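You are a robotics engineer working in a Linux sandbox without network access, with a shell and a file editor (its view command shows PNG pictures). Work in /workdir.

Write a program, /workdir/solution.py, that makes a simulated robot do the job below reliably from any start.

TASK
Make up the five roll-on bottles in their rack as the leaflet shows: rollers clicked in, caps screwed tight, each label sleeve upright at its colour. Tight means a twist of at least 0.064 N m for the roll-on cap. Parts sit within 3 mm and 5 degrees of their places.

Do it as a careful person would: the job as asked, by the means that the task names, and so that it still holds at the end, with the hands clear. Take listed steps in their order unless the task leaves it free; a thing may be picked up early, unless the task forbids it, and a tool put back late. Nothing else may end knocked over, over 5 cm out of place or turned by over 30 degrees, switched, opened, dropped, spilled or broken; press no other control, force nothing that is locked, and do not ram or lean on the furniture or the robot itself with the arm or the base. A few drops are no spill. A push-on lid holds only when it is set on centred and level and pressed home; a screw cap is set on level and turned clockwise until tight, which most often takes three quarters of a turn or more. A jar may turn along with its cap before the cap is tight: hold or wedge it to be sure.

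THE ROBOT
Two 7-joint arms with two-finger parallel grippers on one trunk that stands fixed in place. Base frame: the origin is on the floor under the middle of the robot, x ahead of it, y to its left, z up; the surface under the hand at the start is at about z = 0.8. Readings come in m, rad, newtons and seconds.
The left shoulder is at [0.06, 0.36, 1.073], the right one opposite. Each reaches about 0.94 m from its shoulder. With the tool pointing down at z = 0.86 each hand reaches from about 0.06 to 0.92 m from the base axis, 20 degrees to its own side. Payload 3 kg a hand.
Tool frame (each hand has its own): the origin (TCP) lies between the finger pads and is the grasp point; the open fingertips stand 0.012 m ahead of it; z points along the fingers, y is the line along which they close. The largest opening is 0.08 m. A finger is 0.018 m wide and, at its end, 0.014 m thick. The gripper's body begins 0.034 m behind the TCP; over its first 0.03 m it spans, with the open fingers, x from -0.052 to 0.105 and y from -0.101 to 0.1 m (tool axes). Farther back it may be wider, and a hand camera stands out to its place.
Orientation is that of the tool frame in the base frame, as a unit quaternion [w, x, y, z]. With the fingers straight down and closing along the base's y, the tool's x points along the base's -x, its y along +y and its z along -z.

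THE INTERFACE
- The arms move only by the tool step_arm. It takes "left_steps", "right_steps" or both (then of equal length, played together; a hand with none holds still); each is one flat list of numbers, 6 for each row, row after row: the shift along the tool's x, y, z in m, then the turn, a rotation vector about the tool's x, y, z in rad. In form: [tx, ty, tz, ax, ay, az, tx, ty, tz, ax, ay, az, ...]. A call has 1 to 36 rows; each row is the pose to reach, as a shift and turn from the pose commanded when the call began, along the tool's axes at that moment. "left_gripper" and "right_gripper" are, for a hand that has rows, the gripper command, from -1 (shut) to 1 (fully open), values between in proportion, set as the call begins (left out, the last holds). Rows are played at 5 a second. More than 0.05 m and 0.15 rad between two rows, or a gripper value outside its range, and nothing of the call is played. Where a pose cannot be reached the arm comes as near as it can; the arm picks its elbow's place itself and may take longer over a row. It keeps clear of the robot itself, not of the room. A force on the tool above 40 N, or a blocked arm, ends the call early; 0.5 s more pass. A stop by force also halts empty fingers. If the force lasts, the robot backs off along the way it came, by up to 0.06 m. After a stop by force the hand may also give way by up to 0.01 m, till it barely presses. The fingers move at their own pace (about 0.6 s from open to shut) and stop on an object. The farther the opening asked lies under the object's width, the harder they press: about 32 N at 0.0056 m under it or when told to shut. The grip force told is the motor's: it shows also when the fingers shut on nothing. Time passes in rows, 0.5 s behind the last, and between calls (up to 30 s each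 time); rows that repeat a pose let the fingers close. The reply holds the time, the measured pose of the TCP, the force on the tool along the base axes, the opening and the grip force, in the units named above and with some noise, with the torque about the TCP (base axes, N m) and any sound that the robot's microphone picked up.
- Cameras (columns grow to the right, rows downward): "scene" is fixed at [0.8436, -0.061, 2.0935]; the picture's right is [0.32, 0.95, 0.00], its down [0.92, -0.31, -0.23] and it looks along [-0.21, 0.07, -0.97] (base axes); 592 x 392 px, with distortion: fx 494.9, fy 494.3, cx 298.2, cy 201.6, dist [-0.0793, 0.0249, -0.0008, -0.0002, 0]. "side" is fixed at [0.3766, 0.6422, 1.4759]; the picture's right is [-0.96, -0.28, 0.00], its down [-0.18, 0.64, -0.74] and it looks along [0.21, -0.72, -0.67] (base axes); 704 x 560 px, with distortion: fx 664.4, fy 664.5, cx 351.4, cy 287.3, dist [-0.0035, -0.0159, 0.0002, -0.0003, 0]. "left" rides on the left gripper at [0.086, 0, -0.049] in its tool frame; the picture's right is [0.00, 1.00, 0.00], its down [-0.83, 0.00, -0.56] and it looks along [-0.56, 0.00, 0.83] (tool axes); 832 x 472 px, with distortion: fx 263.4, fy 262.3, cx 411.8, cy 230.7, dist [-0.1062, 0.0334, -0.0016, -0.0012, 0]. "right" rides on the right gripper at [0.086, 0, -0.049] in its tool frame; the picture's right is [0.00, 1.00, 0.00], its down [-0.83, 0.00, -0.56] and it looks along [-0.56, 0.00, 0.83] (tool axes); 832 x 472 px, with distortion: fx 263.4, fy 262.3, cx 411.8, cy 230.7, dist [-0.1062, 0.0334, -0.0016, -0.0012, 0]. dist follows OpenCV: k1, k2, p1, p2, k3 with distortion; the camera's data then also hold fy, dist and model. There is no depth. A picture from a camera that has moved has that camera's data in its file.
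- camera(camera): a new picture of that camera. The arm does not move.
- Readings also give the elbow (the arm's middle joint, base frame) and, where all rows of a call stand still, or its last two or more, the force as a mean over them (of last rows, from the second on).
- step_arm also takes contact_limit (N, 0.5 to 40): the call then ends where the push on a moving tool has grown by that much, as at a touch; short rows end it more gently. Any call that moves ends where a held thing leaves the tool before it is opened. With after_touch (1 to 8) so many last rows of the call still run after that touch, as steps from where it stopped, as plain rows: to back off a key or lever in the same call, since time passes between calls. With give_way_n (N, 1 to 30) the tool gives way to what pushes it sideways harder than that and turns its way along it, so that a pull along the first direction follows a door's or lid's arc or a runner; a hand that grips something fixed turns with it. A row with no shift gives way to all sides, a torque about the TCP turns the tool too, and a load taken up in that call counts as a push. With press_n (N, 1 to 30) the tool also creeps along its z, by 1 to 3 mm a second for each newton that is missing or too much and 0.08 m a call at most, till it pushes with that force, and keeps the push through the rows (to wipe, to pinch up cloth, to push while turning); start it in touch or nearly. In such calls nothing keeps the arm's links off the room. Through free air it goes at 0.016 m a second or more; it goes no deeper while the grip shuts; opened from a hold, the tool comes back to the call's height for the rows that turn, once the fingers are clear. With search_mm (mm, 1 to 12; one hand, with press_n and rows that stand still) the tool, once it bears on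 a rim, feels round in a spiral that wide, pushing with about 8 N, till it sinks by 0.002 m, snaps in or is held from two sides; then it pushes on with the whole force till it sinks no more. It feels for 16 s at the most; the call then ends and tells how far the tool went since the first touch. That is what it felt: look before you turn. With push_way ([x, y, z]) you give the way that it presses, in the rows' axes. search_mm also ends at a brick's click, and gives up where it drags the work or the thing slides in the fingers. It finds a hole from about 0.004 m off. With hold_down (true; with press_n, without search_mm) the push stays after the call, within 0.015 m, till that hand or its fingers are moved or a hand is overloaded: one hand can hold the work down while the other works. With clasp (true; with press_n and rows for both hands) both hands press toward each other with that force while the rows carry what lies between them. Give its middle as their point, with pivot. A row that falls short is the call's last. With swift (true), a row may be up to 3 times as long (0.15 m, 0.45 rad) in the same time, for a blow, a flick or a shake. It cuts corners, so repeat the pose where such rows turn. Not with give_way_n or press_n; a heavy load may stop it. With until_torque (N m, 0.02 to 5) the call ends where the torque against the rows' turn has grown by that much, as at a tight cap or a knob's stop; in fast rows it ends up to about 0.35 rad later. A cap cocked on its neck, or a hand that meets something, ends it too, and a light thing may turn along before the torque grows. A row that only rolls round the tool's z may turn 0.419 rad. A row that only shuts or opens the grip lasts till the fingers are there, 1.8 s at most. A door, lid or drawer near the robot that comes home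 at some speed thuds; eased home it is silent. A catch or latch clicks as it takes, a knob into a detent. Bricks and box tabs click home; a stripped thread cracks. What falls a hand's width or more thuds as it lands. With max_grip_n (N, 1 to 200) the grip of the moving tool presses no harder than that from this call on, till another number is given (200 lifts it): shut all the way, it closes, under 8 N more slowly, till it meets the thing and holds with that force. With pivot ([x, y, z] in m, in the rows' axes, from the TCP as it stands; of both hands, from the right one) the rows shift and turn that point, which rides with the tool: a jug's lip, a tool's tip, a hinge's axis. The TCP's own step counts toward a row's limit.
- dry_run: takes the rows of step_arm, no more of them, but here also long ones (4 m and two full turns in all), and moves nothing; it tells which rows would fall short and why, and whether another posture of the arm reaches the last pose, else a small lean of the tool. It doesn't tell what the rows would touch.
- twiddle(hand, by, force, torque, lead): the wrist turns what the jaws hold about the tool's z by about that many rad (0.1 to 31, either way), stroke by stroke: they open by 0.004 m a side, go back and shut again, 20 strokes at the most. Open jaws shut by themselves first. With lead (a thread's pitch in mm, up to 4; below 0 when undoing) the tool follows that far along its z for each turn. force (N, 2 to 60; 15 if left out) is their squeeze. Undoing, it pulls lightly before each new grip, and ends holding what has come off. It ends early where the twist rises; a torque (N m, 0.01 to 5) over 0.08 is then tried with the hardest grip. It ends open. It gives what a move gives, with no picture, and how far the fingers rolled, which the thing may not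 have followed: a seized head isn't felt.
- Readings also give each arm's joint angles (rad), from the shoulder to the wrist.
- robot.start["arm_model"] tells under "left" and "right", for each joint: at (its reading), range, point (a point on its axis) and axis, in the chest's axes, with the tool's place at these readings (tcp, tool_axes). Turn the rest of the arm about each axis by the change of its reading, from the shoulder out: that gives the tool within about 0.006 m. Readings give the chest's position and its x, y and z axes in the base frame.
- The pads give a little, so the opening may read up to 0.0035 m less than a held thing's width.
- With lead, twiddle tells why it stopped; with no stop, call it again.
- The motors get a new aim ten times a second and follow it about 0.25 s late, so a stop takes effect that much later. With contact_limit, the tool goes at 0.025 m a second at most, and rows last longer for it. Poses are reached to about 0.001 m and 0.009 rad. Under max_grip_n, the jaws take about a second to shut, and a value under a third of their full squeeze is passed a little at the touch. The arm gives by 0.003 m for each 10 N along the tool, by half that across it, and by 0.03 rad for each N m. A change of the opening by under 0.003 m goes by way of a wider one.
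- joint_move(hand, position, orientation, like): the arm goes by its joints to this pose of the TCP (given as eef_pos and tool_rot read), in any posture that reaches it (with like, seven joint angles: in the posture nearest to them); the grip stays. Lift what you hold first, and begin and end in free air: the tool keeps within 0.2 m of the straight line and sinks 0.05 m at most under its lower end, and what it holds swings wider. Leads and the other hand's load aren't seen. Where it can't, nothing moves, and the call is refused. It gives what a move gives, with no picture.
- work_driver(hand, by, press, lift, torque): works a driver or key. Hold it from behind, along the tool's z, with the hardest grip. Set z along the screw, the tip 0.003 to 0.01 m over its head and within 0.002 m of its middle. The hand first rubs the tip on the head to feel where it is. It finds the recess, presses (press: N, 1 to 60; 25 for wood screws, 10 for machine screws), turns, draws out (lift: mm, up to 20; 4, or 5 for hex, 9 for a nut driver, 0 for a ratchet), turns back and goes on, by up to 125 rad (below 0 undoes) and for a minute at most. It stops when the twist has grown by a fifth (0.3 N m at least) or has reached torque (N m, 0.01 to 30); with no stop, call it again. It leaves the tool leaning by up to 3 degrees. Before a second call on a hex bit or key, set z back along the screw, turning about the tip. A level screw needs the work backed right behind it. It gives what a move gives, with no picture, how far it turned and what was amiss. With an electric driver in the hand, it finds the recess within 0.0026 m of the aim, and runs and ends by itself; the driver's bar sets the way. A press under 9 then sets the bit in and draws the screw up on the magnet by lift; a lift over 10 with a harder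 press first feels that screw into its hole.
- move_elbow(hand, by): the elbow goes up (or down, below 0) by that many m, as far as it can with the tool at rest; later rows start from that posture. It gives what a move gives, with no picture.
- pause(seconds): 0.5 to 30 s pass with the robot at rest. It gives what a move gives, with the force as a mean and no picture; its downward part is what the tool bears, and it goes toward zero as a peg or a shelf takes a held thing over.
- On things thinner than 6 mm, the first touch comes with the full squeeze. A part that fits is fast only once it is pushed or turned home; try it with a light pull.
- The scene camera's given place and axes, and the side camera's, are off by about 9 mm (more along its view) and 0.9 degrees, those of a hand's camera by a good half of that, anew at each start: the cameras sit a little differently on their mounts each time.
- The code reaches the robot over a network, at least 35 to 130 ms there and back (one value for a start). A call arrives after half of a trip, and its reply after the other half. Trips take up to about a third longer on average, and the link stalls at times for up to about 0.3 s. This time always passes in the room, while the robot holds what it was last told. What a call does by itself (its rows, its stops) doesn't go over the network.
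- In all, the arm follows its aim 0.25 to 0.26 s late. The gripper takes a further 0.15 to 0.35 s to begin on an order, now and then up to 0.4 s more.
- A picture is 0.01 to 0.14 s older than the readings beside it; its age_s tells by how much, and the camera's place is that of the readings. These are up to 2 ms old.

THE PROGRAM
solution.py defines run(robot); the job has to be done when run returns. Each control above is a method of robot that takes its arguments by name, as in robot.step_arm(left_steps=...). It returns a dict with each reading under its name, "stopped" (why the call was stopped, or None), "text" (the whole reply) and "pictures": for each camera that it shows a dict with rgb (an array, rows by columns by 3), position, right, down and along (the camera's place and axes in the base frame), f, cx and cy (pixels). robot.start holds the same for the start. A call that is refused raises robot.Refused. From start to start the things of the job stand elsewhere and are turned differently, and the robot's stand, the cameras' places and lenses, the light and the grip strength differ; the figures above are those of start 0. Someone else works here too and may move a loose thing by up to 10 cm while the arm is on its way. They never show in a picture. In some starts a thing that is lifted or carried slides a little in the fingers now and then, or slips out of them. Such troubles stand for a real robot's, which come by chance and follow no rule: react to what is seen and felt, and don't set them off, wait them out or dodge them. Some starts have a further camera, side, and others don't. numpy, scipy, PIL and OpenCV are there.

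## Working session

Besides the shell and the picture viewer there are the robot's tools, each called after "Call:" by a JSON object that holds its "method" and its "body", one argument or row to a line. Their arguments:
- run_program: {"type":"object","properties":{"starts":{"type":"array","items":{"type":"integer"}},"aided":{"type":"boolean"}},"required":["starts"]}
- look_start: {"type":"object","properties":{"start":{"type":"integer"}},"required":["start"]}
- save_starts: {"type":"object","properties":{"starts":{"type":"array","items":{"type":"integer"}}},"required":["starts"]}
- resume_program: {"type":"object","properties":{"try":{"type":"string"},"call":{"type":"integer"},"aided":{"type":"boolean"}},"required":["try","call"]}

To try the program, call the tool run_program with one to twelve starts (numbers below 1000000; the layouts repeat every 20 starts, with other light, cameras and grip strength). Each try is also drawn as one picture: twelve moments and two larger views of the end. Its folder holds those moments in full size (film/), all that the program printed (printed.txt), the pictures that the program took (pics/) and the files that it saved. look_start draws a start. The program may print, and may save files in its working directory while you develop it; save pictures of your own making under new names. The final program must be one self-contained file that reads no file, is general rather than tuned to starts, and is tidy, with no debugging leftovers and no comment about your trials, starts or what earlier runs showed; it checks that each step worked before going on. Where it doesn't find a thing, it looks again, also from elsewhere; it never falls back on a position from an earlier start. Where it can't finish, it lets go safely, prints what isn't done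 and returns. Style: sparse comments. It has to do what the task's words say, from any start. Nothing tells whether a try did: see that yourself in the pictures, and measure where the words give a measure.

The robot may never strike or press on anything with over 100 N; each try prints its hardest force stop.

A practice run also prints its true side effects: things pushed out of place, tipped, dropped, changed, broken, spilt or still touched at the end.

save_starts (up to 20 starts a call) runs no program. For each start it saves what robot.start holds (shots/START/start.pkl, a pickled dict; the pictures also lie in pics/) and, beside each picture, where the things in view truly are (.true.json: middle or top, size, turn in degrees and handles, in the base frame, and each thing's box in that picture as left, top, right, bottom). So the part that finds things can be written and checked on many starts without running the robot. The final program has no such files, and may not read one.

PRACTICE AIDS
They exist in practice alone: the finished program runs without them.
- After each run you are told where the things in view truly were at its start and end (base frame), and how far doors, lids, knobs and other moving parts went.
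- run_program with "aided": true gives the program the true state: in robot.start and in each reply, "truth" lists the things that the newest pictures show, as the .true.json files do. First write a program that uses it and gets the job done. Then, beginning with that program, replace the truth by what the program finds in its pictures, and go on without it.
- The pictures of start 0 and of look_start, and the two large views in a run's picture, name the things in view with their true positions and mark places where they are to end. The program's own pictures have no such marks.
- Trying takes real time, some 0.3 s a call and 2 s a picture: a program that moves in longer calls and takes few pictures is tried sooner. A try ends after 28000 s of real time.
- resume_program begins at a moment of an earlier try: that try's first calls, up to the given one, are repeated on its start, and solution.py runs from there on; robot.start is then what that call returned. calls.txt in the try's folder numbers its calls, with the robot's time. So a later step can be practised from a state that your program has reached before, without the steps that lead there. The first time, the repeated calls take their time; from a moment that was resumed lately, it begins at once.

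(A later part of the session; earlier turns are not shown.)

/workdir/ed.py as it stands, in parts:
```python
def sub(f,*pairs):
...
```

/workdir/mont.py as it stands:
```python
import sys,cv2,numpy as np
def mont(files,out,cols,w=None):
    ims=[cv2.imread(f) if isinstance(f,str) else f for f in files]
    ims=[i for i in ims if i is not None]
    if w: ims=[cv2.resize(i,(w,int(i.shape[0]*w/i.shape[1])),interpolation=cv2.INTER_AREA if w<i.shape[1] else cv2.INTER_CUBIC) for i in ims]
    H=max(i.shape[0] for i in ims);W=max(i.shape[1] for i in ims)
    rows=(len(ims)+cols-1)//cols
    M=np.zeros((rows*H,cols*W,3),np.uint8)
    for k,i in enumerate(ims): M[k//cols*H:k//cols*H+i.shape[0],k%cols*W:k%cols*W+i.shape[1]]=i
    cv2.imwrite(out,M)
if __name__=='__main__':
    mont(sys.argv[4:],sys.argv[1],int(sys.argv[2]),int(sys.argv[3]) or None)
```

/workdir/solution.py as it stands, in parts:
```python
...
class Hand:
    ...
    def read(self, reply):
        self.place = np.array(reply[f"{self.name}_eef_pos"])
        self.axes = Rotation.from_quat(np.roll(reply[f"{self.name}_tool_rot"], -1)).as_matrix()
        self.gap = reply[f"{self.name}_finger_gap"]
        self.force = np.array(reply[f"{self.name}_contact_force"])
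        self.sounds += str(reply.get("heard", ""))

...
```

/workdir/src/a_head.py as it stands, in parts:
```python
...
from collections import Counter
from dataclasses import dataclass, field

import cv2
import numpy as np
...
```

```bash
cd /workdir && cat src/f_bench.py dev.py build.py ed.py ds.py
```

```text
@dataclass
class Leaflet:
    foot: np.ndarray
    yaw: float

    def surface(self, half_width, height, step):
        y, z, _ = grid((-half_width, 0), (half_width, height), step, 0).reshape(-1, 3).T
        return self.foot[..., None, :] + np.c_[z * LEAFLET_SLOPE, y, z] @ spin(self.yaw).T

    def distance(self, point):
        return (self.foot - point) @ spin(self.yaw)[:, 0]

    def covers(self, points):
        local = (points - self.foot) @ spin(self.yaw)
        return (local[..., 0] > -5 * MM) & (abs(local[..., 1]) < LEAFLET_HALF_WIDTH)


def fit_leaflet(views, rack):
    """The leaning plane behind the rack on which the views show the same print."""
    feet = rack.top - UP * RACK_HEIGHT + np.outer(np.arange(0.035, 0.2, 1.5 * MM), [1, 0, 0])
    fits = []
    for yaw in np.radians(np.arange(-4, 5)):
        points = Leaflet(feet, yaw).surface(0.17, 0.2, 0.008)
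        seen = np.array([view.shows(points) for view in views])
        detail = np.array([view.sample("detail", view.project(points)) for view in views]) * seen
        energy = (detail ** 2).sum(0)
        match = (detail.sum(0) ** 2 - energy).sum(1) / ((energy * (seen.sum(0) - 1)).sum(1) + 1e-6)
        fits.append((match.max(), Leaflet(feet[match.argmax()], yaw)))
    return max(fits, key=lambda fit: fit[0])[1]


class Bench:
    """What is known of the things on the table."""

    def __init__(self, rack, views):
        self.rack, self.table = rack, rack.top[2] - RACK_HEIGHT
        self.colours, self.leaflet = label_colours(views, rack), fit_leaflet(views, rack)
        self.done = [[] for _ in range(5)]
        self.loose, self.clutter, self.ground = [], np.zeros((0, 3)), np.zeros((0, 3))

    def seated(self, step, hole):
        return Part(self.colours[hole] if step == "sleeve" else step, at(self.rack.hole(hole), self.table + SEATS[step]))

    def racked(self):
        return [self.seated(step, hole) for hole, steps in enumerate(self.done) for step in steps]

    def parts(self, but=None):
        return [part for part in self.loose + self.racked() if but is None or apart(part.middle, but.middle) > 8 * MM]

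    def obstacles(self, but=None):
        return np.vstack([self.rack.surface(), self.leaflet.surface(LEAFLET_HALF_WIDTH, 0.3, 0.012), self.clutter]
                         + [part.surface() for part in self.parts(but)])

    def missing(self):
        kinds = [part.kind for part in self.parts()]
        return [kind for kind in SHAPES for _ in range((1 if kind in HUES else 5) - kinds.count(kind))]

    def find_rack(self, views):
        """Update the rack's pose, searching afresh if it has been moved; tells whether it was found."""
        def fitted(guess):
            nearest = sorted(views, key=lambda view: np.linalg.norm(view.eye - guess.top))[:3] if guess else []
            return next(filter(None, (fit_rack(view, guess, self.parts()) for view in nearest)), None)

        rack = fitted(self.rack) or fitted(search_rack(views, self.rack.top[2]))
        DEV.log('rack', rack and (rack.top - self.rack.top) * 1e3, rack and np.degrees(rack.yaw - self.rack.yaw))  #DEV
        self.rack = rack or self.rack
        return rack is not None

    def find_parts(self, views):
        spots = grid((0.4, -0.6), (0.92, 0.62), 4 * MM, self.table).reshape(-1, 3)
        spots = spots[(self.rack.distance(spots) > 4 * MM) & ~self.leaflet.covers(spots)]
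        known, self.loose = self.loose, []
        self.add_parts(views, known, 0.85)
        for least in (0.85, 0.7):
            self.add_parts(views, self.guess_parts(views, spots, [UP]), least)
        tops = spots + UP * CLUTTER_HEIGHT
        tops = tops[mean_likeness(views, "grey", tops[:, None], self.parts()) > 0.7]
        for part in self.loose:
            tops = tops[part.distance(tops) > 6 * MM]
        self.clutter = tops
        self.ground = np.vstack([self.ground, self.rack.surface()] + [part.surface() for part in self.loose])

    def guess_parts(self, views, spots, axes):
        for kind, count in Counter(self.missing()).items():
            shape = SHAPES[kind]
            tall = shape.height if axes[0][2] else 2 * shape.radius
            front = [[-0.7 * shape.radius, 0, z * tall] for z in (0.3, 0.8)]
            likely = spots[mean_likeness(views, kind, spots[:, None] + front, self.parts()) > 0.2]
            yield from candidates(views, kind, likely, axes, 4 + 2 * count, self.parts())

    def add_parts(self, views, guesses, least):
        def nearest(part):
            return sorted(views, key=lambda view: np.linalg.norm(view.eye - part.foot))[:4]

        found = [locate(nearest(part), part, self.parts()) for part in guesses]
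        for part, match in sorted(found, key=lambda pair: -pair[1]):
            if match > 0.45 and part.kind in self.missing() and not any(other.overlaps(part) for other in self.parts()):
                part, match = locate(nearest(part), part, self.parts(), 3 * MM)
                DEV.log('found', part.kind, part.foot * 1e3, part.axis, least, match)  #DEV
                if match > least:
                    self.loose.append(part)

    def disturbed(self, view, near):
        """Whether a part that should be in plain view has gone from its place."""
        for part in self.loose:
            others = self.parts(part)
            if apart(part.foot, near) < 0.17 and view.shows(part.patches(view.eye)[0], others).all():
                if colour_match([view], part, others)[0] < 0.1:
                    DEV.log('GONE', part.kind, part.foot * 1e3)  #DEV
                    return True
        return False

    def free_spots(self, near):
        """Empty places among the things on the table, the roomiest and nearest first."""
        hull = cv2.convexHull(self.ground[:, :2].astype(np.float32))
        spots = grid(self.ground.min(0), self.ground.max(0), 0.01, self.table).reshape(-1, 3)
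        spots = spots[[cv2.pointPolygonTest(hull, tuple(spot[:2]), True) > 0.01 for spot in spots]]
        obstacles = self.obstacles()
        room = cKDTree(obstacles[:, :2]).query(spots[:, :2])[0]
        worth = np.minimum(room, 0.04) - 0.05 * apart(spots, near)
        return [spots[k] for k in np.argsort(-worth) if room[k] > 0.02]




class Dev:
    def begin(s, robot):
        import time
        np.set_printoptions(suppress=True, precision=2, linewidth=200)
        s.f = open('out.txt', 'w'); s.n = 0; s.p = 0; s.g = open('log.pkl', 'wb'); s.truth = robot.start.get('truth') or []; s.cpu = time.process_time
    def log(s, *a):
        print(f'#{s.n} p{s.p-1}', *[round(float(x), 2) if isinstance(x, (float, np.floating)) else x for x in a], file=s.f, flush=True)
    def dump(s, *a):
        import pickle
        pickle.dump(a, s.g); s.g.flush()
    def picture(s, hand, pic):
        s.n += 1; s.p += 1
        s.dump('pic', s.n, hand.name, {**pic, 'rgb': None}, np.mean(hand.offsets, 0), hand.mount.copy(), hand.gap, hand.place, hand.axes, hand.load and vars(hand.load))
    def checkpoint(s, job):
        b = job.bench
        s.dump('state', s.n, dict(rack=vars(b.rack), table=b.table, colours=b.colours, leaflet=vars(b.leaflet), done=b.done, loose=[vars(p) for p in b.loose], clutter=b.clutter, ground=b.ground,
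               mounts=[h.mount for h in job.hands], offsets=[np.mean(h.offsets, 0) for h in job.hands], active=job.hands.index(job.active)))
    def call(s, hand, d, o):
        s.n += 1; P = hand.pose; T = d.get('truth') or []
        near = lambda t: np.hypot(*(np.array(t['centre']) - P.place)[:2]) < .02 and 'rack' not in t['name']
        tr = ['%s%s y%d t%d' % (t['name'][-4:], np.round((t['centre'] - P.place) * 1e3).astype(int), t['yaw'], t['tilt']) for t in T if near(t)]
        tr += ['MOVED %s%s y%d t%d' % (t['name'], t['centre'], t['yaw'], t['tilt']) for t in T if not near(t) and not any(u['name'] == t['name'] and np.linalg.norm(np.subtract(u['centre'], t['centre'])) < .0025 for u in s.truth)]
        s.truth = s.truth + [t for t in T if t not in s.truth and not near(t)] + [t for t in T if near(t) and hand.load is None and t not in s.truth]
        ex = [l[:230].replace("the force on the tool changed by as much as was asked; the commanded pose now lies on the row's line, as far along as the tool got", 'CONTACT') for l in d['text'].split('\n') if not l.startswith(('time', 'left_', 'right_', 'chest', 'left joints', 'right joints'))]
        print(f'   {s.n} t{d["time"]:.0f}', hand.name[0], np.round(P.place * 1e3, 1), '%.2f %.2f' % (P.yaw, P.lean), 'F', hand.force, 'T', d[hand.name + '_torque'][2], 'g%.1f' % (hand.gap * 1e3),
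              *[f'{k[:5]}={v}' for k, v in o.items() if not k.startswith(hand.name)], *ex, *tr, file=s.f, flush=True)


DEV = Dev()
import sys,glob
s=''.join(open(f).read() for f in sorted(glob.glob('src/*.py')))
if 'final' in sys.argv: s=''.join(l for l in s.splitlines(True) if '#DEV' not in l)
else: s+=open('dev.py').read()
open('solution.py','w').write(s); compile(s,'s','exec'); print(len(s.splitlines()),'lines')
def sub(f,*pairs):
    import glob
    f=glob.glob('/workdir/src/'+f+'_*')[0] if len(f)==1 else f
    s=open(f).read()
    for a,b in pairs:
        assert a in s,a
        s=s.replace(a,b)
    open(f,'w').write(s)
import glob,pickle,time
exec(''.join(open(f).read() for f in sorted(glob.glob('src/[a-g]_*.py'))))
from mont import mont
np.set_printoptions(suppress=True,precision=2,linewidth=170)
cals=pickle.load(open('tmp/cals.pkl','rb'))
def kind_of(n): return 'bottle' if n.endswith('bottle') else 'roller' if 'insert' in n else 'cap' if 'cap' in n else n.split()[0] if 'sleeve' in n else None
def load(s):
    f=f'runs/013_start{s}/log.pkl';L=pickle.load(open(f,'rb'));V={}
    for h in ('left','right'):
        off,m,top,yaw=cals[f,h]; V[h]=[View(l[1],off,m,.08) for l in L if l[0]==h]
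    T={tuple(t['centre']):kind_of(t['name']) for l in L for t in l[3] if kind_of(t['name'])}
    return V,Rack(top,yaw),[(k,at(c,.8)) for c,k in T.items()]
STARTS=(101,103,106,108,112,115,116,118)
def start0(run):
    L=pickle.load(open(glob.glob(f'runs/{run}*/log.pkl')[0],'rb'))
    try: off,m=pickle.load(open('tmp/cal_s0.pkl','rb'))
    except FileNotFoundError:
        S=[l for l in pickle.load(open(glob.glob('runs/005*/log.pkl')[0],'rb')) if l[0]=='left'];m=np.zeros(6)
        off=np.mean([l[2][0]+l[2][1]@CAMERA_PLACE-l[1]['position'] for l in S],0)
        print(calibrate([View(l[1],off,m,.08) for l in S],Rack(np.array([.71,.001,.828]),np.radians(-95))));pickle.dump((off,m),open('tmp/cal_s0.pkl','wb'))
    return [(View(l[1],off,m,.08),l[2]) for l in L]
def overlay(v,p,size=360,text='',half=None):
    pts=v.project(p.contour(v.eye)[0]);c=v.project(p.middle);h=half or max(abs(pts-c).max()*1.2,10);z=size/2/h
    A=np.array([[-z,0,size/2+c[0]*z],[0,-z,size/2+c[1]*z]])
    im=cv2.warpAffine(v.rgb[...,::-1],A,(size,size),flags=cv2.INTER_CUBIC);im=(255*(im/255)**.7).astype(np.uint8)
    for q in pts@A[:,:2].T+A[:,2]: cv2.circle(im,tuple((q*16).astype(int)),22,(0,255,0),-1,cv2.LINE_AA,4)
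    cv2.putText(im,text,(3,15),0,.5,(255,255,0),1);return im
class _D:
    quiet=False
    def log(s,*a):
        if not s.quiet: print(*[round(float(x), 2) if isinstance(x, (float, np.floating)) else x for x in a])
DEV=_D()
def runlog(run):
    d=glob.glob(f'runs/{run}')[0];f=open(d+'/log.pkl','rb');P=[];S=[]
    files=[x for x in sorted(glob.glob(d+'/pics/*.png'),key=lambda x:int(x.split('/')[-1].split('_')[0])) if '/000_' not in x]
    while True:
        try: r=pickle.load(f)
        except EOFError: break
        if r[0]=='pic':
            _,n,h,pic,off,m,gap,pl,ax,load=r
            if len(P)>=len(files): continue
            v=View({**pic,'rgb':cv2.imread(files[len(P)])[...,::-1]},off,m,gap);v.n=n;v.hand=h;v.place=pl;v.axes=ax;v.load=load and Part(**load)
            v.held=load and Part(v.load.kind,pl+ax@v.load.foot,ax@v.load.axis);P.append(v)
        else: S.append(r[1:])
    for v in P: v.mount=[u for u in P if u.hand==v.hand][-1].mount
    return P,S
def bench_of(s):
    b=Bench.__new__(Bench);b.rack=Rack(**s['rack']);b.leaflet=Leaflet(**s['leaflet']);b.loose=[Part(**p) for p in s['loose']]
    for k in('table','colours','done','clutter','ground'): setattr(b,k,s[k])
    return b
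def up(v): return cv2.rotate(v.rgb[...,::-1].copy(),cv2.ROTATE_180)
```

```bash
cd /workdir && cat src/g_job.py
```

```text
def grasp_of(kind, slant=0.0, height=None, aside=0.0):
    """A part in the tool frame, held at the given height and slanted against the fingers."""
    axis = np.array([-np.sin(slant), 0, -np.cos(slant)])
    return Part(kind, -axis * (height or SHAPES[kind].grip) + aside * np.cross([0, 1, 0], axis), axis)


def grasps_for(part):
    """The ways to hold a part, best first."""
    return [grasp_of(part.kind, slant) for slant in (0, 0.2, -0.2, 0.35)]


def opening(kind):
    return 2 * SHAPES[kind].radius + 7 * MM


class Job:
    def __init__(self, robot):
        self.hands = [Hand(robot, "left"), Hand(robot, "right")]
        self.active, self.bench = None, None
        self.surveys, self.just_surveyed = 0, True

    @property
    def table(self):
        return self.bench.table if self.bench else TABLE_ABOUT

    def other(self, hand):
        return self.hands[hand is self.hands[0]]

    def safe_height(self, hand, lean=0.0):
        hanging = max(TIP, hand.load.surface()[:, 2].max()) if hand.load else TIP
        tallest = MOUTHS["sleeve"] if self.bench and any(self.bench.done) else SHAPES["bottle"].height
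        return self.table + tallest + 15 * MM + hanging + 0.03 * max(abs(hand.pose.lean), abs(lean))

    def rise(self, hand):
        if hand.place[2] < self.safe_height(hand) - 5 * MM:
            hand.go(hand.pose.at_height(self.safe_height(hand)))

    def cross(self, hand, goal, gap=None):
        """Go up, across and gently down to the goal."""
        start, safe = hand.pose, self.safe_height(hand, goal.lean)
        hand.go(start.at_height(max(safe, start.place[2])), goal.at_height(max(safe, goal.place[2])), gap=gap)
        if goal.place[2] < safe and hand.lower(goal, step=5 * MM):
            raise Setback(f"something is in the {hand.name} hand's way")

    def park(self, hand):
        if np.linalg.norm(hand.place - hand.home.place) > 0.02:
            self.cross(hand, hand.home)

    def travel(self, hand, goal, gap=None):
        self.park(self.other(hand))
        self.active = hand
        self.cross(hand, goal, gap)

    def look_from(self, hand, place, yaw=0.0, lean=0.0):
        self.travel(hand, hand.within_reach(Pose(np.array(place), yaw, lean)), None if hand.load else WIDE)
        return hand.look()

    def sweep(self, hand):
        x, z, yaw = SWEEPS[self.surveys % len(SWEEPS)]
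        return [self.look_from(hand, [x, hand.side * y, self.table + z], hand.side * yaw) for y in (0.35, 0.21, 0.07)]

    def feel_rack(self, hand, rack):
        """Touch the rack's top with the shut fingers to learn its height."""
        spot = min(rack.world([[-0.09, 0, 0], [0.09, 0, 0]]), key=lambda point: apart(point, hand.shoulder))
        self.travel(hand, Pose(spot + UP * (TIP + 0.02)), 0)
        touched = hand.lower(Pose(spot + UP * (TIP - 0.02)))
        DEV.log('rack height', (hand.place[2] - TIP) * 1e3)  #DEV
        if not touched:
            raise Setback("the rack is not where it was seen")
        return Rack(at(rack.top, hand.place[2] - TIP), rack.yaw)

    def get_bearings(self):
        """Find the rack, calibrate both hand cameras on it and take stock of the table."""
        views, close_views, height = [], [], None
        for hand in self.hands:
            hand.mount = np.zeros(6)
            sweep = self.sweep(hand)
            rack = search_rack(sweep, height or TABLE_ABOUT + RACK_HEIGHT)
            if rack is None:
                raise Setback("the rack is not in sight")
            if height is None:
                rack = self.feel_rack(hand, rack)
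                height = rack.top[2]
            close = [self.look_from(hand, rack.top + shift, yaw, lean) for shift, yaw, lean in CALIBRATION_VIEWS]
            rack = calibrate(close + sweep[-1:], rack)
            DEV.log('calibrated', hand.name, hand.mount * 1e3, rack and rack.top * 1e3, rack and np.degrees(rack.yaw))  #DEV
            if rack is None:
                raise Setback("the views of the rack do not agree")
            views, close_views = views + sweep, close_views + close
        self.bench = Bench(rack, close_views)
        DEV.log('leaflet', (self.bench.leaflet.foot - rack.top) * 1e3, self.bench.leaflet.yaw)  #DEV
        self.bench.find_parts(views)

    def survey(self):
        self.surveys += 1
        views = self.sweep(self.active)
        if not self.active.load:
            views += self.sweep(self.other(self.active))
        if not self.bench.find_rack(views):
            raise Setback("the rack is not in sight")
        self.bench.find_parts(views)
        self.just_surveyed = True

    def plan(self, hand, load, goal, least=2.5 * MM):
        """The roomiest pose that has the load at the goal, or None."""
        obstacles, best, found = self.bench.obstacles(goal), -np.inf, None
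        for pose in sorted(map(hand.unwound, poses_holding(load, goal)), key=lambda pose: abs(pose.yaw)):
            twist = 3 * MM * abs(pose.yaw)
            if AMPLE_ROOM - twist > best and hand.reaches(pose) and hand.reaches(pose.shifted(UP * 0.08), -5 * MM):
                room = clearance(pose, opening(load.kind), obstacles, self.table)
                if room > least and min(room, AMPLE_ROOM) - twist > best:
                    best, found = min(room, AMPLE_ROOM) - twist, pose
        return found

    def plan_grasp(self, hand, part):
        return next((load for load in grasps_for(part) if self.plan(hand, load, part)), None)

    def plan_insertion(self, hand, load, step, hole):
        """The pose in which to let go of a part at its hole; a sleeve slides the last of the way by itself."""
        seat = self.bench.seated(step, hole)
        poses = (self.plan(hand, load, seat.moved(UP * short), 1.5 * MM) for short in RELEASE_SHORT[step])
        return next(filter(None, poses), None)

    def plan_spot(self, hand, load, near, taker, keep_clear=None):
        """A free place to stand the load, at which the taker can grip it squarely."""
        for spot in self.bench.free_spots(near):
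            goal = Part(load.kind, spot)
            if (keep_clear or self.bench.rack).distance(spot) > 0.04 and taker.reaches(Pose(goal.middle), 0.01) \
                    and self.plan(hand, load, goal, 5 * MM) and self.plan(taker, grasp_of(load.kind), goal, 5 * MM):
                return goal
        raise Setback("there is no free spot on the table")

    def sight(self, hand, part):
        """Look at a loose part again and note exactly where it is."""
        view = hand.look()
        found, match = locate([view], part, self.bench.parts(part))
        DEV.log('sight', part.kind, found.foot * 1e3, (found.foot - part.foot) * 1e3, match)  #DEV
        if match < 0.6:
            raise Setback(f"the {part.name} is not where it was seen")
        part.foot, part.axis = found.foot, found.axis
        return view

    def pick(self, hand, part, load):
        def aim():
            return required(self.plan(hand, load, part, 1.5 * MM), f"there is no room to grip the {part.name}")

        self.travel(hand, aim().at_height(self.safe_height(hand, aim().lean)), opening(part.kind))
        view = self.sight(hand, part)
        if not self.just_surveyed and self.bench.disturbed(view, part.foot):
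            raise Setback("things have been moved")
        self.just_surveyed = False
        pose = aim()
        above = pose.at_height(part.surface()[:, 2].max() + TIP + 8 * MM)
        hand.go(pose.at_height(hand.place[2]), above)
        hand.settle(above, MM)
        if hand.lower(pose, step=4 * MM):
            raise Setback(f"something is in the way at the {part.name}")
        self.sight(hand, part)
        hand.settle(Pose(part.foot - pose.axes @ load.foot, pose.yaw, pose.lean), 0.5 * MM)
        hand.grip(0)
        hand.load = Part(part.kind, hand.pose.to_tool(part).foot * [1, 0, 1], load.axis)
        DEV.log('load', hand.load.foot * 1e3, load.axis, hand.gap * 1e3)  #DEV
        self.bench.loose.remove(part)
        hand.check_grip()
        self.load_has_slid(hand, hand.look())  #DEV

    def load_has_slid(self, hand, view):
        hand.check_grip()
        expected = hand.pose.to_world(hand.load)
        found, match = fit_part([view], expected, SLIDING)
        DEV.log('held', expected.kind, (found.foot - expected.foot) @ hand.axes * 1e3, match, hand.gap * 1e3)  #DEV
        return match < 0.55 or apart(found.foot, expected.foot) > 1.6 * MM

    def inspect(self, hand):
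        """Measure with both cameras how the load sits in the fingers."""
        helper = self.other(hand)
        place = np.array([min(0.62, self.bench.rack.top[0] - 0.06), 0.05 * hand.side, self.safe_height(hand)])
        self.travel(hand, Pose(place, 0.3 * hand.side))
        self.cross(helper, Pose(place + [-0.05, -0.19 * hand.side, 0.03], 1.3 * hand.side), WIDE)
        hand.play(np.zeros((1, 6)))
        hand.check_grip()
        found, match = locate_held([hand.look(), helper.look()], hand.pose.to_world(hand.load), hand.axes)
        DEV.log('INSPECT', hand.load.foot * 1e3, hand.load.axis, hand.pose.to_tool(found).foot * 1e3, hand.pose.to_tool(found).axis, match)  #DEV
        if match > 0.5:
            hand.load = hand.pose.to_tool(found)
            hand.load.foot[1] = 0

    def release(self, hand):
        hand.grip(opening(hand.load.kind))
        hand.load = None

    def set_down(self, hand, goal):
        for attempt in range(3):
            pose = required(self.plan(hand, hand.load, goal, MM), f"there is no room to set the {goal.name} down")
            self.travel(hand, pose.shifted(UP * 0.015))
            if attempt == 2 or not self.load_has_slid(hand, hand.look()):
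                break
            self.inspect(hand)
        hand.lower(pose.shifted(UP * -2 * MM), 2)
        if hand.place[2] > pose.place[2] + 8 * MM:
            raise Setback("the spot is not free")
        self.release(hand)
        self.bench.loose.append(goal)

    def relay(self, hand, part, taker, keep_clear=None):
        load = required(self.plan_grasp(hand, part), f"there is no room to grip the {part.name}")
        goal = self.plan_spot(hand, load, part.foot, taker, keep_clear)
        DEV.log('RELAY', hand.name, part.kind, part.foot * 1e3, goal.foot * 1e3)  #DEV
        self.pick(hand, part, load)
        self.set_down(hand, goal)

    def hover(self, hand, step, hole):
        """Bring the load over its hole, allowing for slides and for a moved rack; gives the pose for letting go."""
        for attempt in range(4):
            pose = required(self.plan_insertion(hand, hand.load, step, hole), f"there is no room to put in the {step}")
            foot = pose.to_world(hand.load).foot
            self.travel(hand, pose.shifted(UP * (self.table + MOUTHS[step] + 0.018 - foot[2])))
            view = hand.look()
            if not self.bench.find_rack([view]):
                raise Setback("the rack is not in sight")
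            if self.load_has_slid(hand, view) and attempt < 2:
                self.inspect(hand)
            elif apart(self.bench.rack.hole(hole), foot) < 4 * MM:
                return pose.shifted(at(self.bench.rack.hole(hole) - foot, 0))
        raise Setback("the rack keeps moving")

    def insert(self, hand, step, hole):
        for nudges in ([(0, 0)], [(0, 0), (0.7, 0), (-0.7, 0), (0, 0.7), (0, -0.7)]):
            pose = self.hover(hand, step, hole)
            depth = self.table + MOUTHS[step] - pose.to_world(hand.load).foot[2]
            for nudge in nudges:
                aim = pose.shifted(spin(pose.yaw) @ at(nudge, 0) * MM)
                entry = aim.shifted(UP * (depth + 2.5 * MM))
                if hand.lower(entry):
                    break
                hand.settle(entry)
                touched = hand.lower(aim.shifted(UP * (0 if step == "sleeve" else -4 * MM)))
                short = hand.place[2] - pose.place[2]
                DEV.log('short', short * 1e3, touched)  #DEV
                if short < 4 * MM:
                    return
                hand.go(entry.shifted(UP * 2 * MM))
            self.inspect(hand)
        raise Setback(f"the {step} does not go in")

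    def press_top(self, hand, seat, force):
        """Press on a part with the shut fingers; gives how far it stands proud of its seat."""
        home = Pose(seat.along(seat.shape.height + TIP), hand.pose.yaw)
        hand.go(hand.pose.at_height(home.place[2] + 0.012), home.shifted(UP * 0.012))
        hand.grip(0)
        hand.lower(home.shifted(UP * -0.015), force)
        DEV.log('proud', seat.kind, (hand.place[2] - home.place[2]) * 1e3, hand.sounds[-20:])  #DEV
        return hand.place[2] - home.place[2]

    def stroke_limits(self, hand, place, obstacles):
        def free(yaw):
            pose = Pose(place, yaw)
            return hand.reaches(pose, -8 * MM) and clearance(pose, opening("cap"), obstacles, self.table) > 3 * MM

        return [way * 0.1 * next(k for k in range(18) if k == 17 or not free(way * 0.1 * (k + 1))) for way in (1, -1)]

    def screw_cap(self, hand, hole):
        """Turn the cap stroke by stroke, pressing it down so that the bottle stays put in the rack."""
        seat = self.bench.seated("cap", hole)
        first, last = self.stroke_limits(hand, seat.along(CAP_GRIP), self.bench.obstacles(seat))
        DEV.log('yaws', first, last)  #DEV
        place, total = seat.foot, 0.0
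        while first - last > 0.3 and total < 2 * CAP_TURN:
            height = seat.foot[2] + CAP_GRIP + CAP_LEAD * max(0, CAP_TURN - total)
            start = Pose(at(place, height), first)
            hand.go(start)
            hand.settle(start, 0.45 * MM)
            hand.grip(0)
            stroke = first - last
            turns = np.r_[np.zeros(5), np.linspace(0, stroke, int(stroke / 0.2) + 2)[1:]]
            press = 7 if total + stroke < CAP_TURN - 0.5 else 18
            stopped = hand.play(np.outer(turns, np.eye(6)[5]), press_n=press, until_torque=CAP_TORQUE)
            if not stopped:
                hand.play(np.zeros((5, 6)), press_n=1)
            total += first - hand.pose.yaw
            DEV.log('stroke', total, hand.place * 1e3, stopped)  #DEV
            hand.grip(opening("cap"))
            if stopped:
                return "torque" in stopped
        return False

    def install(self, hand, part, load, step, hole):
        DEV.log('INSTALL', hand.name, step, hole, part.foot * 1e3, load.axis)  #DEV
        self.pick(hand, part, load)
        self.insert(hand, step, hole)
        self.release(hand)
        seat = self.bench.seated(step, hole)
        if step == "cap":
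            self.screw_cap(hand, hole)
            self.press_top(hand, seat, 3)
        if step == "roller":
            self.press_top(hand, seat, 12)
        self.bench.done[hole].append(step)
        self.travel(hand, Pose(at(seat.foot, self.safe_height(hand))), 0.05)
        view = hand.look()
        self.bench.find_rack([view])
        seat = self.bench.seated(step, hole)
        found, agreement = fit_part([view], seat, np.eye(6)[2:3] * MM, self.bench.parts(seat))
        DEV.log('seated', step, hole, (found.foot - seat.foot) * 1e3, agreement, colour_match([view], found)[0])  #DEV

    def serves(self, hand, rack, hole, spare=0.0):
        return hand.reaches(Pose(rack.hole(hole) + UP * 0.06), spare)

    def in_reach(self, rack, spare):
        return all(any(self.serves(hand, rack, hole, spare) for hand in self.hands)
                   and self.bench.leaflet.distance(rack.hole(hole)) > 0.036 + spare for hole in range(5))

    def pull_rack(self):
        """Slide the rack the least distance that brings every hole within reach and clear of the leaflet."""
        bench = self.bench
        shifts = sorted(grid((-0.04, -0.04), (0, 0.04), 2 * MM, 0).reshape(-1, 3), key=np.linalg.norm)
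        goals = (Rack(bench.rack.top + shift, bench.rack.yaw) for shift in shifts if np.linalg.norm(shift) < 0.042)
        goal = required(next((goal for goal in goals if self.in_reach(goal, 8 * MM)), None), "the rack is out of reach")
        DEV.log('PULL', (goal.top - bench.rack.top) * 1e3)  #DEV
        for part in list(bench.loose):
            if goal.distance(part.surface()).min() < 6 * MM:
                hand = min(self.hands, key=lambda hand: apart(hand.shoulder, part.foot))
                self.relay(hand, part, hand, goal)

        def hold(hole):
            if hole % 1:
                return Pose(bench.rack.hole(hole) + UP * 3 * MM, wrap(2 * bench.rack.yaw + np.pi) / 2)
            return Pose(bench.rack.hole(hole) + UP * (0.062 if "cap" in bench.done[hole] else 0.04), 0.3)

        # Pinch the wood between two holes, or else take hold of a bottle that stands in one.
        holds = [hole for hole in (2, 1, 3, 0, 4) if bench.done[hole]] or [1.5, 2.5, 0.5, 3.5]
        hole, hand = required(next(((hole, hand) for hole in holds for hand in self.hands
                                    if hand.reaches(hold(hole), -4 * MM)), None), "the rack is out of reach")
        gap, lift = (HOLE_PITCH - 14 * MM, UP * 0.013) if hole % 1 else (opening("bottle"), UP * 0.035)
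        self.travel(hand, hold(hole).shifted(UP * 0.05), gap)
        bench.find_rack([hand.look()])
        if apart(hold(hole).place, hand.place) > 5 * MM:
            raise Setback("the rack has been moved")
        hand.go(hold(hole).shifted(lift))
        hand.settle(hold(hole).shifted(lift))
        if hand.lower(hold(hole)):
            raise Setback("the fingers miss their hold on the rack")
        hand.grip(0)
        hand.follow(hand.pose.way_to(hold(hole).shifted(goal.top - bench.rack.top), 4 * MM, 0.1), contact_limit=15)
        hand.grip(gap)
        self.rise(hand)
        bench.rack = goal
        bench.find_rack([hand.look()])

    def advance(self, step):
        """Put one more part of this step in its place, or bring one to the hand that can."""
        bench, choices = self.bench, []
        wanted = {hole: bench.seated(step, hole).kind for hole in range(5) if step not in bench.done[hole]}
        for part in [part for part in bench.loose if part.kind in wanted.values()]:
            grasps = {hand: load for hand in self.hands if (load := self.plan_grasp(hand, part))}
            for hole in [hole for hole, kind in wanted.items() if kind == part.kind]:
                takers = [hand for hand in self.hands if self.serves(hand, bench.rack, hole)]
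                for (hand, load), taker in product(grasps.items(), takers):
                    cost = 8 * (taker is not hand) + 20 * abs(load.axis[0]) + len(grasps) + len(takers) \
                        + 0.5 * (hand is not self.active) + apart(taker.shoulder, bench.rack.hole(hole)) \
                        - apart(self.other(hand).shoulder, part.foot)
                    choices.append((cost, hand, part, load, taker, hole))
        _, hand, part, load, taker, hole = min(required(choices, f"no {step} is within reach"), key=lambda c: c[0])
        if taker is hand and (not load.axis[0] or self.plan_insertion(hand, load, step, hole)):
            self.install(hand, part, load, step, hole)
        else:
            self.relay(hand, part, taker)

    def next_step(self):
        return next((step for step in SEATS if any(step not in done for done in self.bench.done)), None)

    def recover(self):
        """Look at the table afresh and put down what is still in the hand."""
        hand = self.active
        if hand.load is None and hand.gap > 5 * MM:
            hand.grip(hand.gap + 4 * MM)
        self.survey()
        if hand.load:
            self.inspect(hand)
            self.set_down(hand, self.plan_spot(hand, hand.load, hand.place, hand))
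            self.survey()

    def work(self):
        upset = False
        for _ in range(MOST_SETBACKS):
            try:
                if self.bench is None:
                    self.surveys += upset
                    self.get_bearings()
                    if self.bench.missing():
                        self.survey()
                else:
                    self.recover()
                while step := self.next_step():
                    DEV.checkpoint(self)  #DEV
                    if not self.in_reach(self.bench.rack, 0):
                        self.pull_rack()
                    self.advance(step)
                break
            except Setback as setback:
                DEV.log('SETBACK', setback)  #DEV
                print(f"Setback: {setback}")
                upset = True
        self.park(self.active)
        DEV.log('END', self.bench.done)  #DEV


def run(robot):
    DEV.begin(robot)  #DEV
    Job(robot).work()
```

```bash
cd /workdir && cat > lint.py <<'EOF'
import ast,builtins,sys,symtable,re
src=open('solution.py').read(); tree=ast.parse(src)
top=symtable.symtable(src,'s','exec'); G={s.get_name() for s in top.get_symbols() if s.is_assigned() or s.is_imported() or s.is_namespace()}
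used=set()
def walk(t):
    for s in t.get_symbols():
        if s.is_global() and s.is_referenced():
            used.add(s.get_name())
            if s.get_name() not in G and not hasattr(builtins,s.get_name()): print('UNDEFINED',s.get_name(),'in',t.get_name())
        if t.get_type()=='function' and s.is_local() and not s.is_referenced() and s.get_name() not in('_','self','.0'):
            def ref(u): return any((s.get_name() in c.get_identifiers()) or ref(c) for c in u.get_children())
            if not ref(t): print('unused local',s.get_name(),'in',t.get_name())
    for c in t.get_children(): walk(c)
walk(top)
print('unused globals',G-used)
attrs={n.attr for n in ast.walk(tree) if isinstance(n,ast.Attribute) and isinstance(n.ctx,ast.Load)}
defs={f.name for c in ast.walk(tree) if isinstance(c,ast.ClassDef) for f in c.body if isinstance(f,ast.FunctionDef)}|{n.attr for n in ast.walk(tree) if isinstance(n,ast.Attribute) and isinstance(n.ctx,ast.Store)}|{f.target.id for c in ast.walk(tree) if isinstance(c,ast.ClassDef) for f in c.body if isinstance(f,ast.AnnAssign)}
print('unused attrs',defs-attrs)
print('unknown attrs',{n.attr for n in ast.walk(tree) if isinstance(n,ast.Attribute) and ast.unparse(n.value).split('.')[-1] in('self','hand','bench','part','pose','view','rack','load','seat','goal','shape','leaflet','helper','taker')}-defs)
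print('long lines',[i+1 for i,l in enumerate(src.splitlines()) if len(l)>120 and 'DEV' not in l][:40])
EOF
python build.py && python lint.py; ls runs; python --version
```

```text
1273 lines
unused local side in free_of_gripper
unused local views in label_colours
unused local rack in label_colours
unused local points in errors
unused local swell in errors
unused local radial in surface
unused local turn in errors
unused local middle in errors
unused local shifts in locate
unused local views in locate_held
unused local part in locate_held
unused local shifts in locate_held
unused local freedom in locate_held
unused local points in fit_leaflet
unused local but in parts
unused local kinds in missing
unused local tall in guess_parts
unused local hull in free_spots
unused local part in grasps_for
unused local hand in sweep
unused local x in sweep
unused local z in sweep
unused local yaw in sweep
UNDEFINED product in advance
unused local near in call
unused globals {'SLEEVE', 'run', 'hole'}
unused attrs {'cpu', '__init__', 'rays'}
unknown attrs set()
long lines [139, 140, 274, 509, 702, 751, 1249, 1251, 1257, 1260, 1261, 1265, 1266, 1267, 1268, 1269]
002_start15
003_start0
004_start0
005_start0
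006_start0
007_start0
008_start0
009_start0
010_start0
011_start0
012_start0
013_start101
013_start103
013_start106
013_start108
013_start112
013_start115
013_start116
013_start118
014_start0
015_start0
015_start103
Python 3.13.15
```

```bash
cd /workdir && python - <<'EOF'
from ed import sub
sub('a',("from dataclasses import dataclass, field\n","from dataclasses import dataclass, field\nfrom itertools import product\n"))
s=open('lint.py').read()
s=s.replace("if not ref(t): print('unused local',s.get_name(),'in',t.get_name())","pass")
s+='''
for f in ast.walk(tree):
    if isinstance(f,ast.FunctionDef):
        N=[n for n in ast.walk(f) if isinstance(n,ast.Name)]
        u=({n.id for n in N if isinstance(n.ctx,ast.Store)}|{a.arg for a in f.args.args})-{n.id for n in N if isinstance(n.ctx,ast.Load)}-{'_','self'}
        if u: print('unused',u,'in',f.name)
'''
open('lint.py','w').write(s)
EOF
python build.py && python lint.py
```

```text
1274 lines
unused globals {'hole', 'SLEEVE', 'run'}
unused attrs {'rays', 'cpu', '__init__'}
unknown attrs set()
long lines [140, 141, 275, 510, 703, 752, 1250, 1252, 1258, 1261, 1262, 1266, 1267, 1268, 1269, 1270]
```

Call:
{"method": "run_program", "body": {
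  "starts": [20,24,35,41,46,52],
  "aided": true
}}

```text
start 20: the program ran to its end; ended at 1260 s after 758 calls; force stops 0; side effects: none; picture: runs/016_start20/film.png
truly, at the start (base frame, m): bottle rack middle [0.71, 0.001, 0.814], turned -95.0 degrees; roll-on bottle middle [0.606, 0.111, 0.834], turned 7.0 degrees; purple label sleeve middle [0.614, -0.076, 0.813], turned -91.0 degrees; roll-on bottle middle [0.572, 0.317, 0.834], turned -3.0 degrees; green label sleeve middle [0.546, 0.143, 0.813], turned 60.0 degrees; roll-on bottle middle [0.697, 0.177, 0.834], turned -48.0 degrees; yellow label sleeve middle [0.618, -0.152, 0.813], turned -88.0 degrees; roll-on bottle middle [0.626, 0.267, 0.834], turned -54.0 degrees; pink label sleeve middle [0.618, -0.014, 0.813], turned -83.0 degrees; roll-on bottle middle [0.694, 0.32, 0.834], turned 174.0 degrees; blue label sleeve middle [0.625, 0.058, 0.813], turned -81.0 degrees; roller insert middle [0.521, 0.013, 0.812], turned -92.0 degrees; roll-on cap middle [0.545, -0.134, 0.816], turned -62.0 degrees; roller insert middle [0.671, 0.233, 0.812], turned -124.0 degrees; roll-on cap middle [0.514, -0.233, 0.816], turned 37.0 degrees; roller insert middle [0.652, 0.174, 0.812], turned -43.0 degrees
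truly, at the end (base frame, m): bottle rack middle [0.71, 0.002, 0.814], turned -96.0 degrees; roll-on bottle middle [0.708, -0.098, 0.842], turned 30.0 degrees; purple label sleeve middle [0.728, 0.101, 0.841], turned -37.0 degrees; roll-on bottle middle [0.723, 0.051, 0.842], turned 14.0 degrees; green label sleeve middle [0.723, 0.051, 0.841], turned 109.0 degrees; roll-on bottle middle [0.713, -0.048, 0.842], turned -17.0 degrees; yellow label sleeve middle [0.718, 0.001, 0.841], turned -34.0 degrees; roll-on bottle middle [0.718, 0.001, 0.842], turned -32.0 degrees; pink label sleeve middle [0.713, -0.048, 0.841], turned -35.0 degrees; roll-on bottle middle [0.728, 0.101, 0.842], turned 163.0 degrees; blue label sleeve middle [0.708, -0.097, 0.841], turned -27.0 degrees; roller insert middle [0.718, 0.001, 0.88], turned -106.0 degrees; roll-on cap middle [0.723, 0.051, 0.881], turned -76.0 degrees; roller insert middle [0.728, 0.101, 0.88], turned -135.0 degrees; roll-on cap middle [0.718, 0.001, 0.881], turned 65.0 degrees; roller insert middle [0.723, 0.051, 0.88], turned -62.0 degrees

start 24: the program ran to its end; ended at 601 s after 398 calls; force stops 0; side effects: none; picture: runs/016_start24/film.png
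truly, at the start (base frame, m): bottle rack middle [0.777, 0.086, 0.814], turned -91.0 degrees; roll-on bottle middle [0.623, 0.333, 0.834], turned 9.0 degrees; purple label sleeve middle [0.68, 0.051, 0.813], turned -83.0 degrees; roll-on bottle middle [0.681, 0.299, 0.834], turned -95.0 degrees; green label sleeve middle [0.665, 0.203, 0.813], turned -80.0 degrees; roll-on bottle middle [0.669, 0.36, 0.834], turned 176.0 degrees; yellow label sleeve middle [0.709, -0.034, 0.813], turned -93.0 degrees; roll-on bottle middle [0.782, 0.352, 0.834], turned 98.0 degrees; pink label sleeve middle [0.683, 0.1, 0.813], turned -90.0 degrees; roll-on bottle middle [0.731, 0.368, 0.834], turned -140.0 degrees; blue label sleeve middle [0.696, 0.155, 0.813], turned 3.0 degrees; roller insert middle [0.584, 0.007, 0.812], turned 27.0 degrees; roll-on cap middle [0.585, -0.105, 0.816], turned 26.0 degrees; roller insert middle [0.788, 0.306, 0.812], turned -14.0 degrees; roll-on cap middle [0.676, -0.18, 0.816], turned 47.0 degrees; roller insert middle [0.604, 0.241, 0.812], turned 65.0 degrees
truly, at the end (base frame, m): bottle rack middle [0.764, 0.08, 0.814], turned -91.0 degrees; roll-on bottle middle [0.769, -0.02, 0.842], turned -33.0 degrees; purple label sleeve middle [0.68, 0.051, 0.813], turned -83.0 degrees; roll-on bottle middle [0.77, 0.03, 0.842], turned -60.0 degrees; green label sleeve middle [0.665, 0.203, 0.813], turned -80.0 degrees; roll-on bottle middle [0.772, 0.079, 0.842], turned -130.0 degrees; yellow label sleeve middle [0.633, -0.142, 0.813], turned -93.0 degrees; roll-on bottle middle [0.773, 0.18, 0.842], turned 99.0 degrees; pink label sleeve middle [0.683, 0.1, 0.813], turned -90.0 degrees; roll-on bottle middle [0.772, 0.13, 0.842], turned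 -108.0 degrees; blue label sleeve middle [0.696, 0.155, 0.813], turned 3.0 degrees; roller insert middle [0.77, 0.03, 0.88], turned 4.0 degrees; roll-on cap middle [0.585, -0.105, 0.816], turned 26.0 degrees; roller insert middle [0.773, 0.18, 0.88], turned -13.0 degrees; roll-on cap middle [0.676, -0.18, 0.816], turned 47.0 degrees; roller insert middle [0.772, 0.13, 0.88], turned 65.0 degrees
Setback: no roller is within reach
Setback: no roller is within reach
Setback: no roller is within reach
Setback: no roller is within reach
Setback: no roller is within reach
Setback: no roller is within reach

start 35: the program ran to its end; ended at 1416 s after 808 calls; force stops 0; side effects: none; picture: runs/016_start35/film.png
truly, at the start (base frame, m): bottle rack middle [0.728, 0.041, 0.814], turned 94.0 degrees; roll-on bottle middle [0.523, 0.168, 0.834], turned -144.0 degrees; purple label sleeve middle [0.636, -0.054, 0.813], turned -98.0 degrees; roll-on bottle middle [0.559, 0.32, 0.834], turned 160.0 degrees; green label sleeve middle [0.628, 0.213, 0.813], turned -18.0 degrees; roll-on bottle middle [0.705, 0.273, 0.834], turned 115.0 degrees; yellow label sleeve middle [0.651, -0.13, 0.813], turned -88.0 degrees; roll-on bottle middle [0.632, 0.149, 0.834], turned -177.0 degrees; pink label sleeve middle [0.624, 0.024, 0.813], turned -105.0 degrees; roll-on bottle middle [0.544, 0.226, 0.834], turned 155.0 degrees; blue label sleeve middle [0.647, 0.084, 0.813], turned 67.0 degrees; roller insert middle [0.592, -0.109, 0.812], turned 13.0 degrees; roll-on cap middle [0.558, -0.214, 0.816], turned 75.0 degrees; roller insert middle [0.603, -0.194, 0.812], turned 100.0 degrees; roll-on cap middle [0.631, -0.343, 0.816], turned 145.0 degrees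; roller insert middle [0.511, 0.066, 0.812], turned 129.0 degrees
truly, at the end (base frame, m): bottle rack middle [0.729, 0.042, 0.814], turned 94.0 degrees; roll-on bottle middle [0.721, 0.041, 0.842], turned 149.0 degrees; purple label sleeve middle [0.728, -0.059, 0.841], turned -153.0 degrees; roll-on bottle middle [0.718, 0.091, 0.842], turned 108.0 degrees; green label sleeve middle [0.725, -0.008, 0.841], turned -66.0 degrees; roll-on bottle middle [0.714, 0.141, 0.842], turned 108.0 degrees; yellow label sleeve middle [0.721, 0.042, 0.841], turned -144.0 degrees; roll-on bottle middle [0.728, -0.059, 0.842], turned 163.0 degrees; pink label sleeve middle [0.718, 0.091, 0.841], turned -159.0 degrees; roll-on bottle middle [0.725, -0.008, 0.842], turned 101.0 degrees; blue label sleeve middle [0.714, 0.141, 0.841], turned 26.0 degrees; roller insert middle [0.718, 0.091, 0.88], turned 2.0 degrees; roll-on cap middle [0.714, 0.141, 0.881], turned 69.0 degrees; roller insert middle [0.721, 0.041, 0.88], turned 75.0 degrees; roll-on cap middle [0.728, -0.059, 0.881], turned 126.0 degrees; roller insert middle [0.725, -0.008, 0.88], turned 125.0 degrees
Setback: the bottle is not where it was seen
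Setback: no roller is within reach
Setback: the cap is not where it was seen

start 41: the program ran to its end; ended at 1203 s after 750 calls; force stops 0; side effects: none; picture: runs/016_start41/film.png
truly, at the start (base frame, m): bottle rack middle [0.722, 0.103, 0.814], turned -93.0 degrees; roll-on bottle middle [0.565, 0.326, 0.834], turned 81.0 degrees; purple label sleeve middle [0.616, 0.046, 0.813], turned 71.0 degrees; roll-on bottle middle [0.552, 0.405, 0.834], turned 63.0 degrees; green label sleeve middle [0.59, 0.27, 0.813], turned 176.0 degrees; roll-on bottle middle [0.623, 0.346, 0.834], turned -91.0 degrees; yellow label sleeve middle [0.624, -0.013, 0.813], turned -107.0 degrees; roll-on bottle middle [0.683, 0.273, 0.834], turned -56.0 degrees; pink label sleeve middle [0.62, 0.126, 0.813], turned -7.0 degrees; roll-on bottle middle [0.713, 0.391, 0.834], turned -126.0 degrees; blue label sleeve middle [0.641, 0.198, 0.813], turned 129.0 degrees; roller insert middle [0.56, 0.45, 0.812], turned -98.0 degrees; roll-on cap middle [0.547, -0.05, 0.816], turned 79.0 degrees; roller insert middle [0.565, -0.091, 0.812], turned 70.0 degrees; roll-on cap middle [0.643, -0.306, 0.816], turned 115.0 degrees; roller insert middle [0.68, -0.06, 0.812], turned 76.0 degrees
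truly, at the end (base frame, m): bottle rack middle [0.724, 0.101, 0.814], turned -93.0 degrees; roll-on bottle middle [0.727, 0.001, 0.842], turned 111.0 degrees; purple label sleeve middle [0.738, 0.202, 0.841], turned 151.0 degrees; roll-on bottle middle [0.735, 0.151, 0.842], turned 91.0 degrees; green label sleeve middle [0.735, 0.151, 0.841], turned -133.0 degrees; roll-on bottle middle [0.732, 0.1, 0.842], turned -57.0 degrees; yellow label sleeve middle [0.732, 0.1, 0.841], turned -57.0 degrees; roll-on bottle middle [0.73, 0.051, 0.842], turned -28.0 degrees; pink label sleeve middle [0.73, 0.05, 0.841], turned 43.0 degrees; roll-on bottle middle [0.672, 0.203, 0.831], turned -73.0 degrees; blue label sleeve middle [0.727, 0.001, 0.841], turned 148.0 degrees; roller insert middle [0.639, 0.214, 0.816], turned -94.0 degrees; roll-on cap middle [0.732, 0.1, 0.881], turned 109.0 degrees; roller insert middle [0.727, 0.001, 0.88], turned 90.0 degrees; roll-on cap middle [0.727, 0.001, 0.881], turned 107.0 degrees; roller insert middle [0.735, 0.151, 0.88], turned 15.0 degrees
Setback: the blue sleeve is not where it was seen

start 46: the program ran to its end; ended at 1165 s after 712 calls; force stops 0; side effects: none; picture: runs/016_start46/film.png
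truly, at the start (base frame, m): bottle rack middle [0.714, 0.124, 0.814], turned -93.0 degrees; roll-on bottle middle [0.61, 0.424, 0.834], turned -84.0 degrees; purple label sleeve middle [0.631, 0.077, 0.813], turned -94.0 degrees; roll-on bottle middle [0.654, 0.471, 0.834], turned 42.0 degrees; green label sleeve middle [0.681, 0.291, 0.813], turned -84.0 degrees; roll-on bottle middle [0.58, 0.355, 0.834], turned 176.0 degrees; yellow label sleeve middle [0.637, -0.022, 0.813], turned -78.0 degrees; roll-on bottle middle [0.726, 0.323, 0.834], turned -92.0 degrees; pink label sleeve middle [0.617, 0.132, 0.813], turned -92.0 degrees; roll-on bottle middle [0.662, 0.34, 0.834], turned -40.0 degrees; blue label sleeve middle [0.639, 0.211, 0.813], turned -105.0 degrees; roller insert middle [0.513, 0.219, 0.812], turned 79.0 degrees; roll-on cap middle [0.54, 0.011, 0.816], turned 18.0 degrees; roller insert middle [0.685, 0.411, 0.812], turned 159.0 degrees; roll-on cap middle [0.566, -0.179, 0.816], turned 109.0 degrees; roller insert middle [0.576, 0.292, 0.812], turned 76.0 degrees
truly, at the end (base frame, m): bottle rack middle [0.715, 0.124, 0.814], turned -94.0 degrees; roll-on bottle middle [0.727, 0.173, 0.842], turned -60.0 degrees; purple label sleeve middle [0.73, 0.223, 0.841], turned -23.0 degrees; roll-on bottle middle [0.73, 0.223, 0.842], turned 35.0 degrees; green label sleeve middle [0.727, 0.173, 0.841], turned -4.0 degrees; roll-on bottle middle [0.716, 0.023, 0.842], turned -160.0 degrees; yellow label sleeve middle [0.723, 0.123, 0.841], turned -30.0 degrees; roll-on bottle middle [0.723, 0.123, 0.842], turned -34.0 degrees; pink label sleeve middle [0.72, 0.074, 0.841], turned -43.0 degrees; roll-on bottle middle [0.72, 0.074, 0.842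], turned -9.0 degrees; blue label sleeve middle [0.716, 0.023, 0.841], turned -57.0 degrees; roller insert middle [0.723, 0.123, 0.88], turned 72.0 degrees; roll-on cap middle [0.727, 0.173, 0.881], turned 47.0 degrees; roller insert middle [0.73, 0.223, 0.88], turned 152.0 degrees; roll-on cap middle [0.723, 0.123, 0.881], turned 138.0 degrees; roller insert middle [0.727, 0.173, 0.88], turned 58.0 degrees

start 52: the program ran to its end; ended at 1506 s after 847 calls; force stops 0; side effects: none; picture: runs/016_start52/film.png
truly, at the start (base frame, m): bottle rack middle [0.728, 0.067, 0.814], turned -90.0 degrees; roll-on bottle middle [0.628, 0.358, 0.834], turned -5.0 degrees; purple label sleeve middle [0.613, -0.031, 0.813], turned -31.0 degrees; roll-on bottle middle [0.686, 0.375, 0.834], turned -103.0 degrees; green label sleeve middle [0.595, 0.226, 0.813], turned 27.0 degrees; roll-on bottle middle [0.655, 0.156, 0.834], turned 172.0 degrees; yellow label sleeve middle [0.652, -0.108, 0.813], turned -65.0 degrees; roll-on bottle middle [0.703, 0.248, 0.834], turned -81.0 degrees; pink label sleeve middle [0.653, 0.029, 0.813], turned -115.0 degrees; roll-on bottle middle [0.592, 0.313, 0.834], turned -119.0 degrees; blue label sleeve middle [0.625, 0.087, 0.813], turned -42.0 degrees; roller insert middle [0.513, -0.039, 0.812], turned 59.0 degrees; roll-on cap middle [0.569, -0.221, 0.816], turned 105.0 degrees; roller insert middle [0.678, -0.162, 0.812], turned -87.0 degrees; roll-on cap middle [0.645, -0.364, 0.816], turned 0.0 degrees; roller insert middle [0.568, -0.059, 0.812], turned 19.0 degrees
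truly, at the end (base frame, m): bottle rack middle [0.727, 0.067, 0.814], turned -90.0 degrees; roll-on bottle middle [0.736, 0.117, 0.842], turned 0.0 degrees; purple label sleeve middle [0.736, 0.167, 0.841], turned 6.0 degrees; roll-on bottle middle [0.735, 0.167, 0.842], turned -120.0 degrees; green label sleeve middle [0.735, 0.117, 0.841], turned 62.0 degrees; roll-on bottle middle [0.735, -0.033, 0.842], turned 156.0 degrees; yellow label sleeve middle [0.735, 0.067, 0.841], turned -101.0 degrees; roll-on bottle middle [0.735, 0.067, 0.842], turned -51.0 degrees; pink label sleeve middle [0.736, 0.017, 0.841], turned -152.0 degrees; roll-on bottle middle [0.736, 0.017, 0.842], turned -99.0 degrees; blue label sleeve middle [0.735, -0.033, 0.841], turned 3.0 degrees; roller insert middle [0.735, 0.067, 0.88], turned 42.0 degrees; roll-on cap middle [0.735, 0.167, 0.881], turned 95.0 degrees; roller insert middle [0.736, 0.017, 0.88], turned -97.0 degrees; roll-on cap middle [0.735, -0.033, 0.881], turned -12.0 degrees; roller insert middle [0.735, 0.167, 0.88], turned 67.0 degrees
Setback: the bottle is not where it was seen
Setback: something is in the way at the roller
Setback: the roller is not where it was seen
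```

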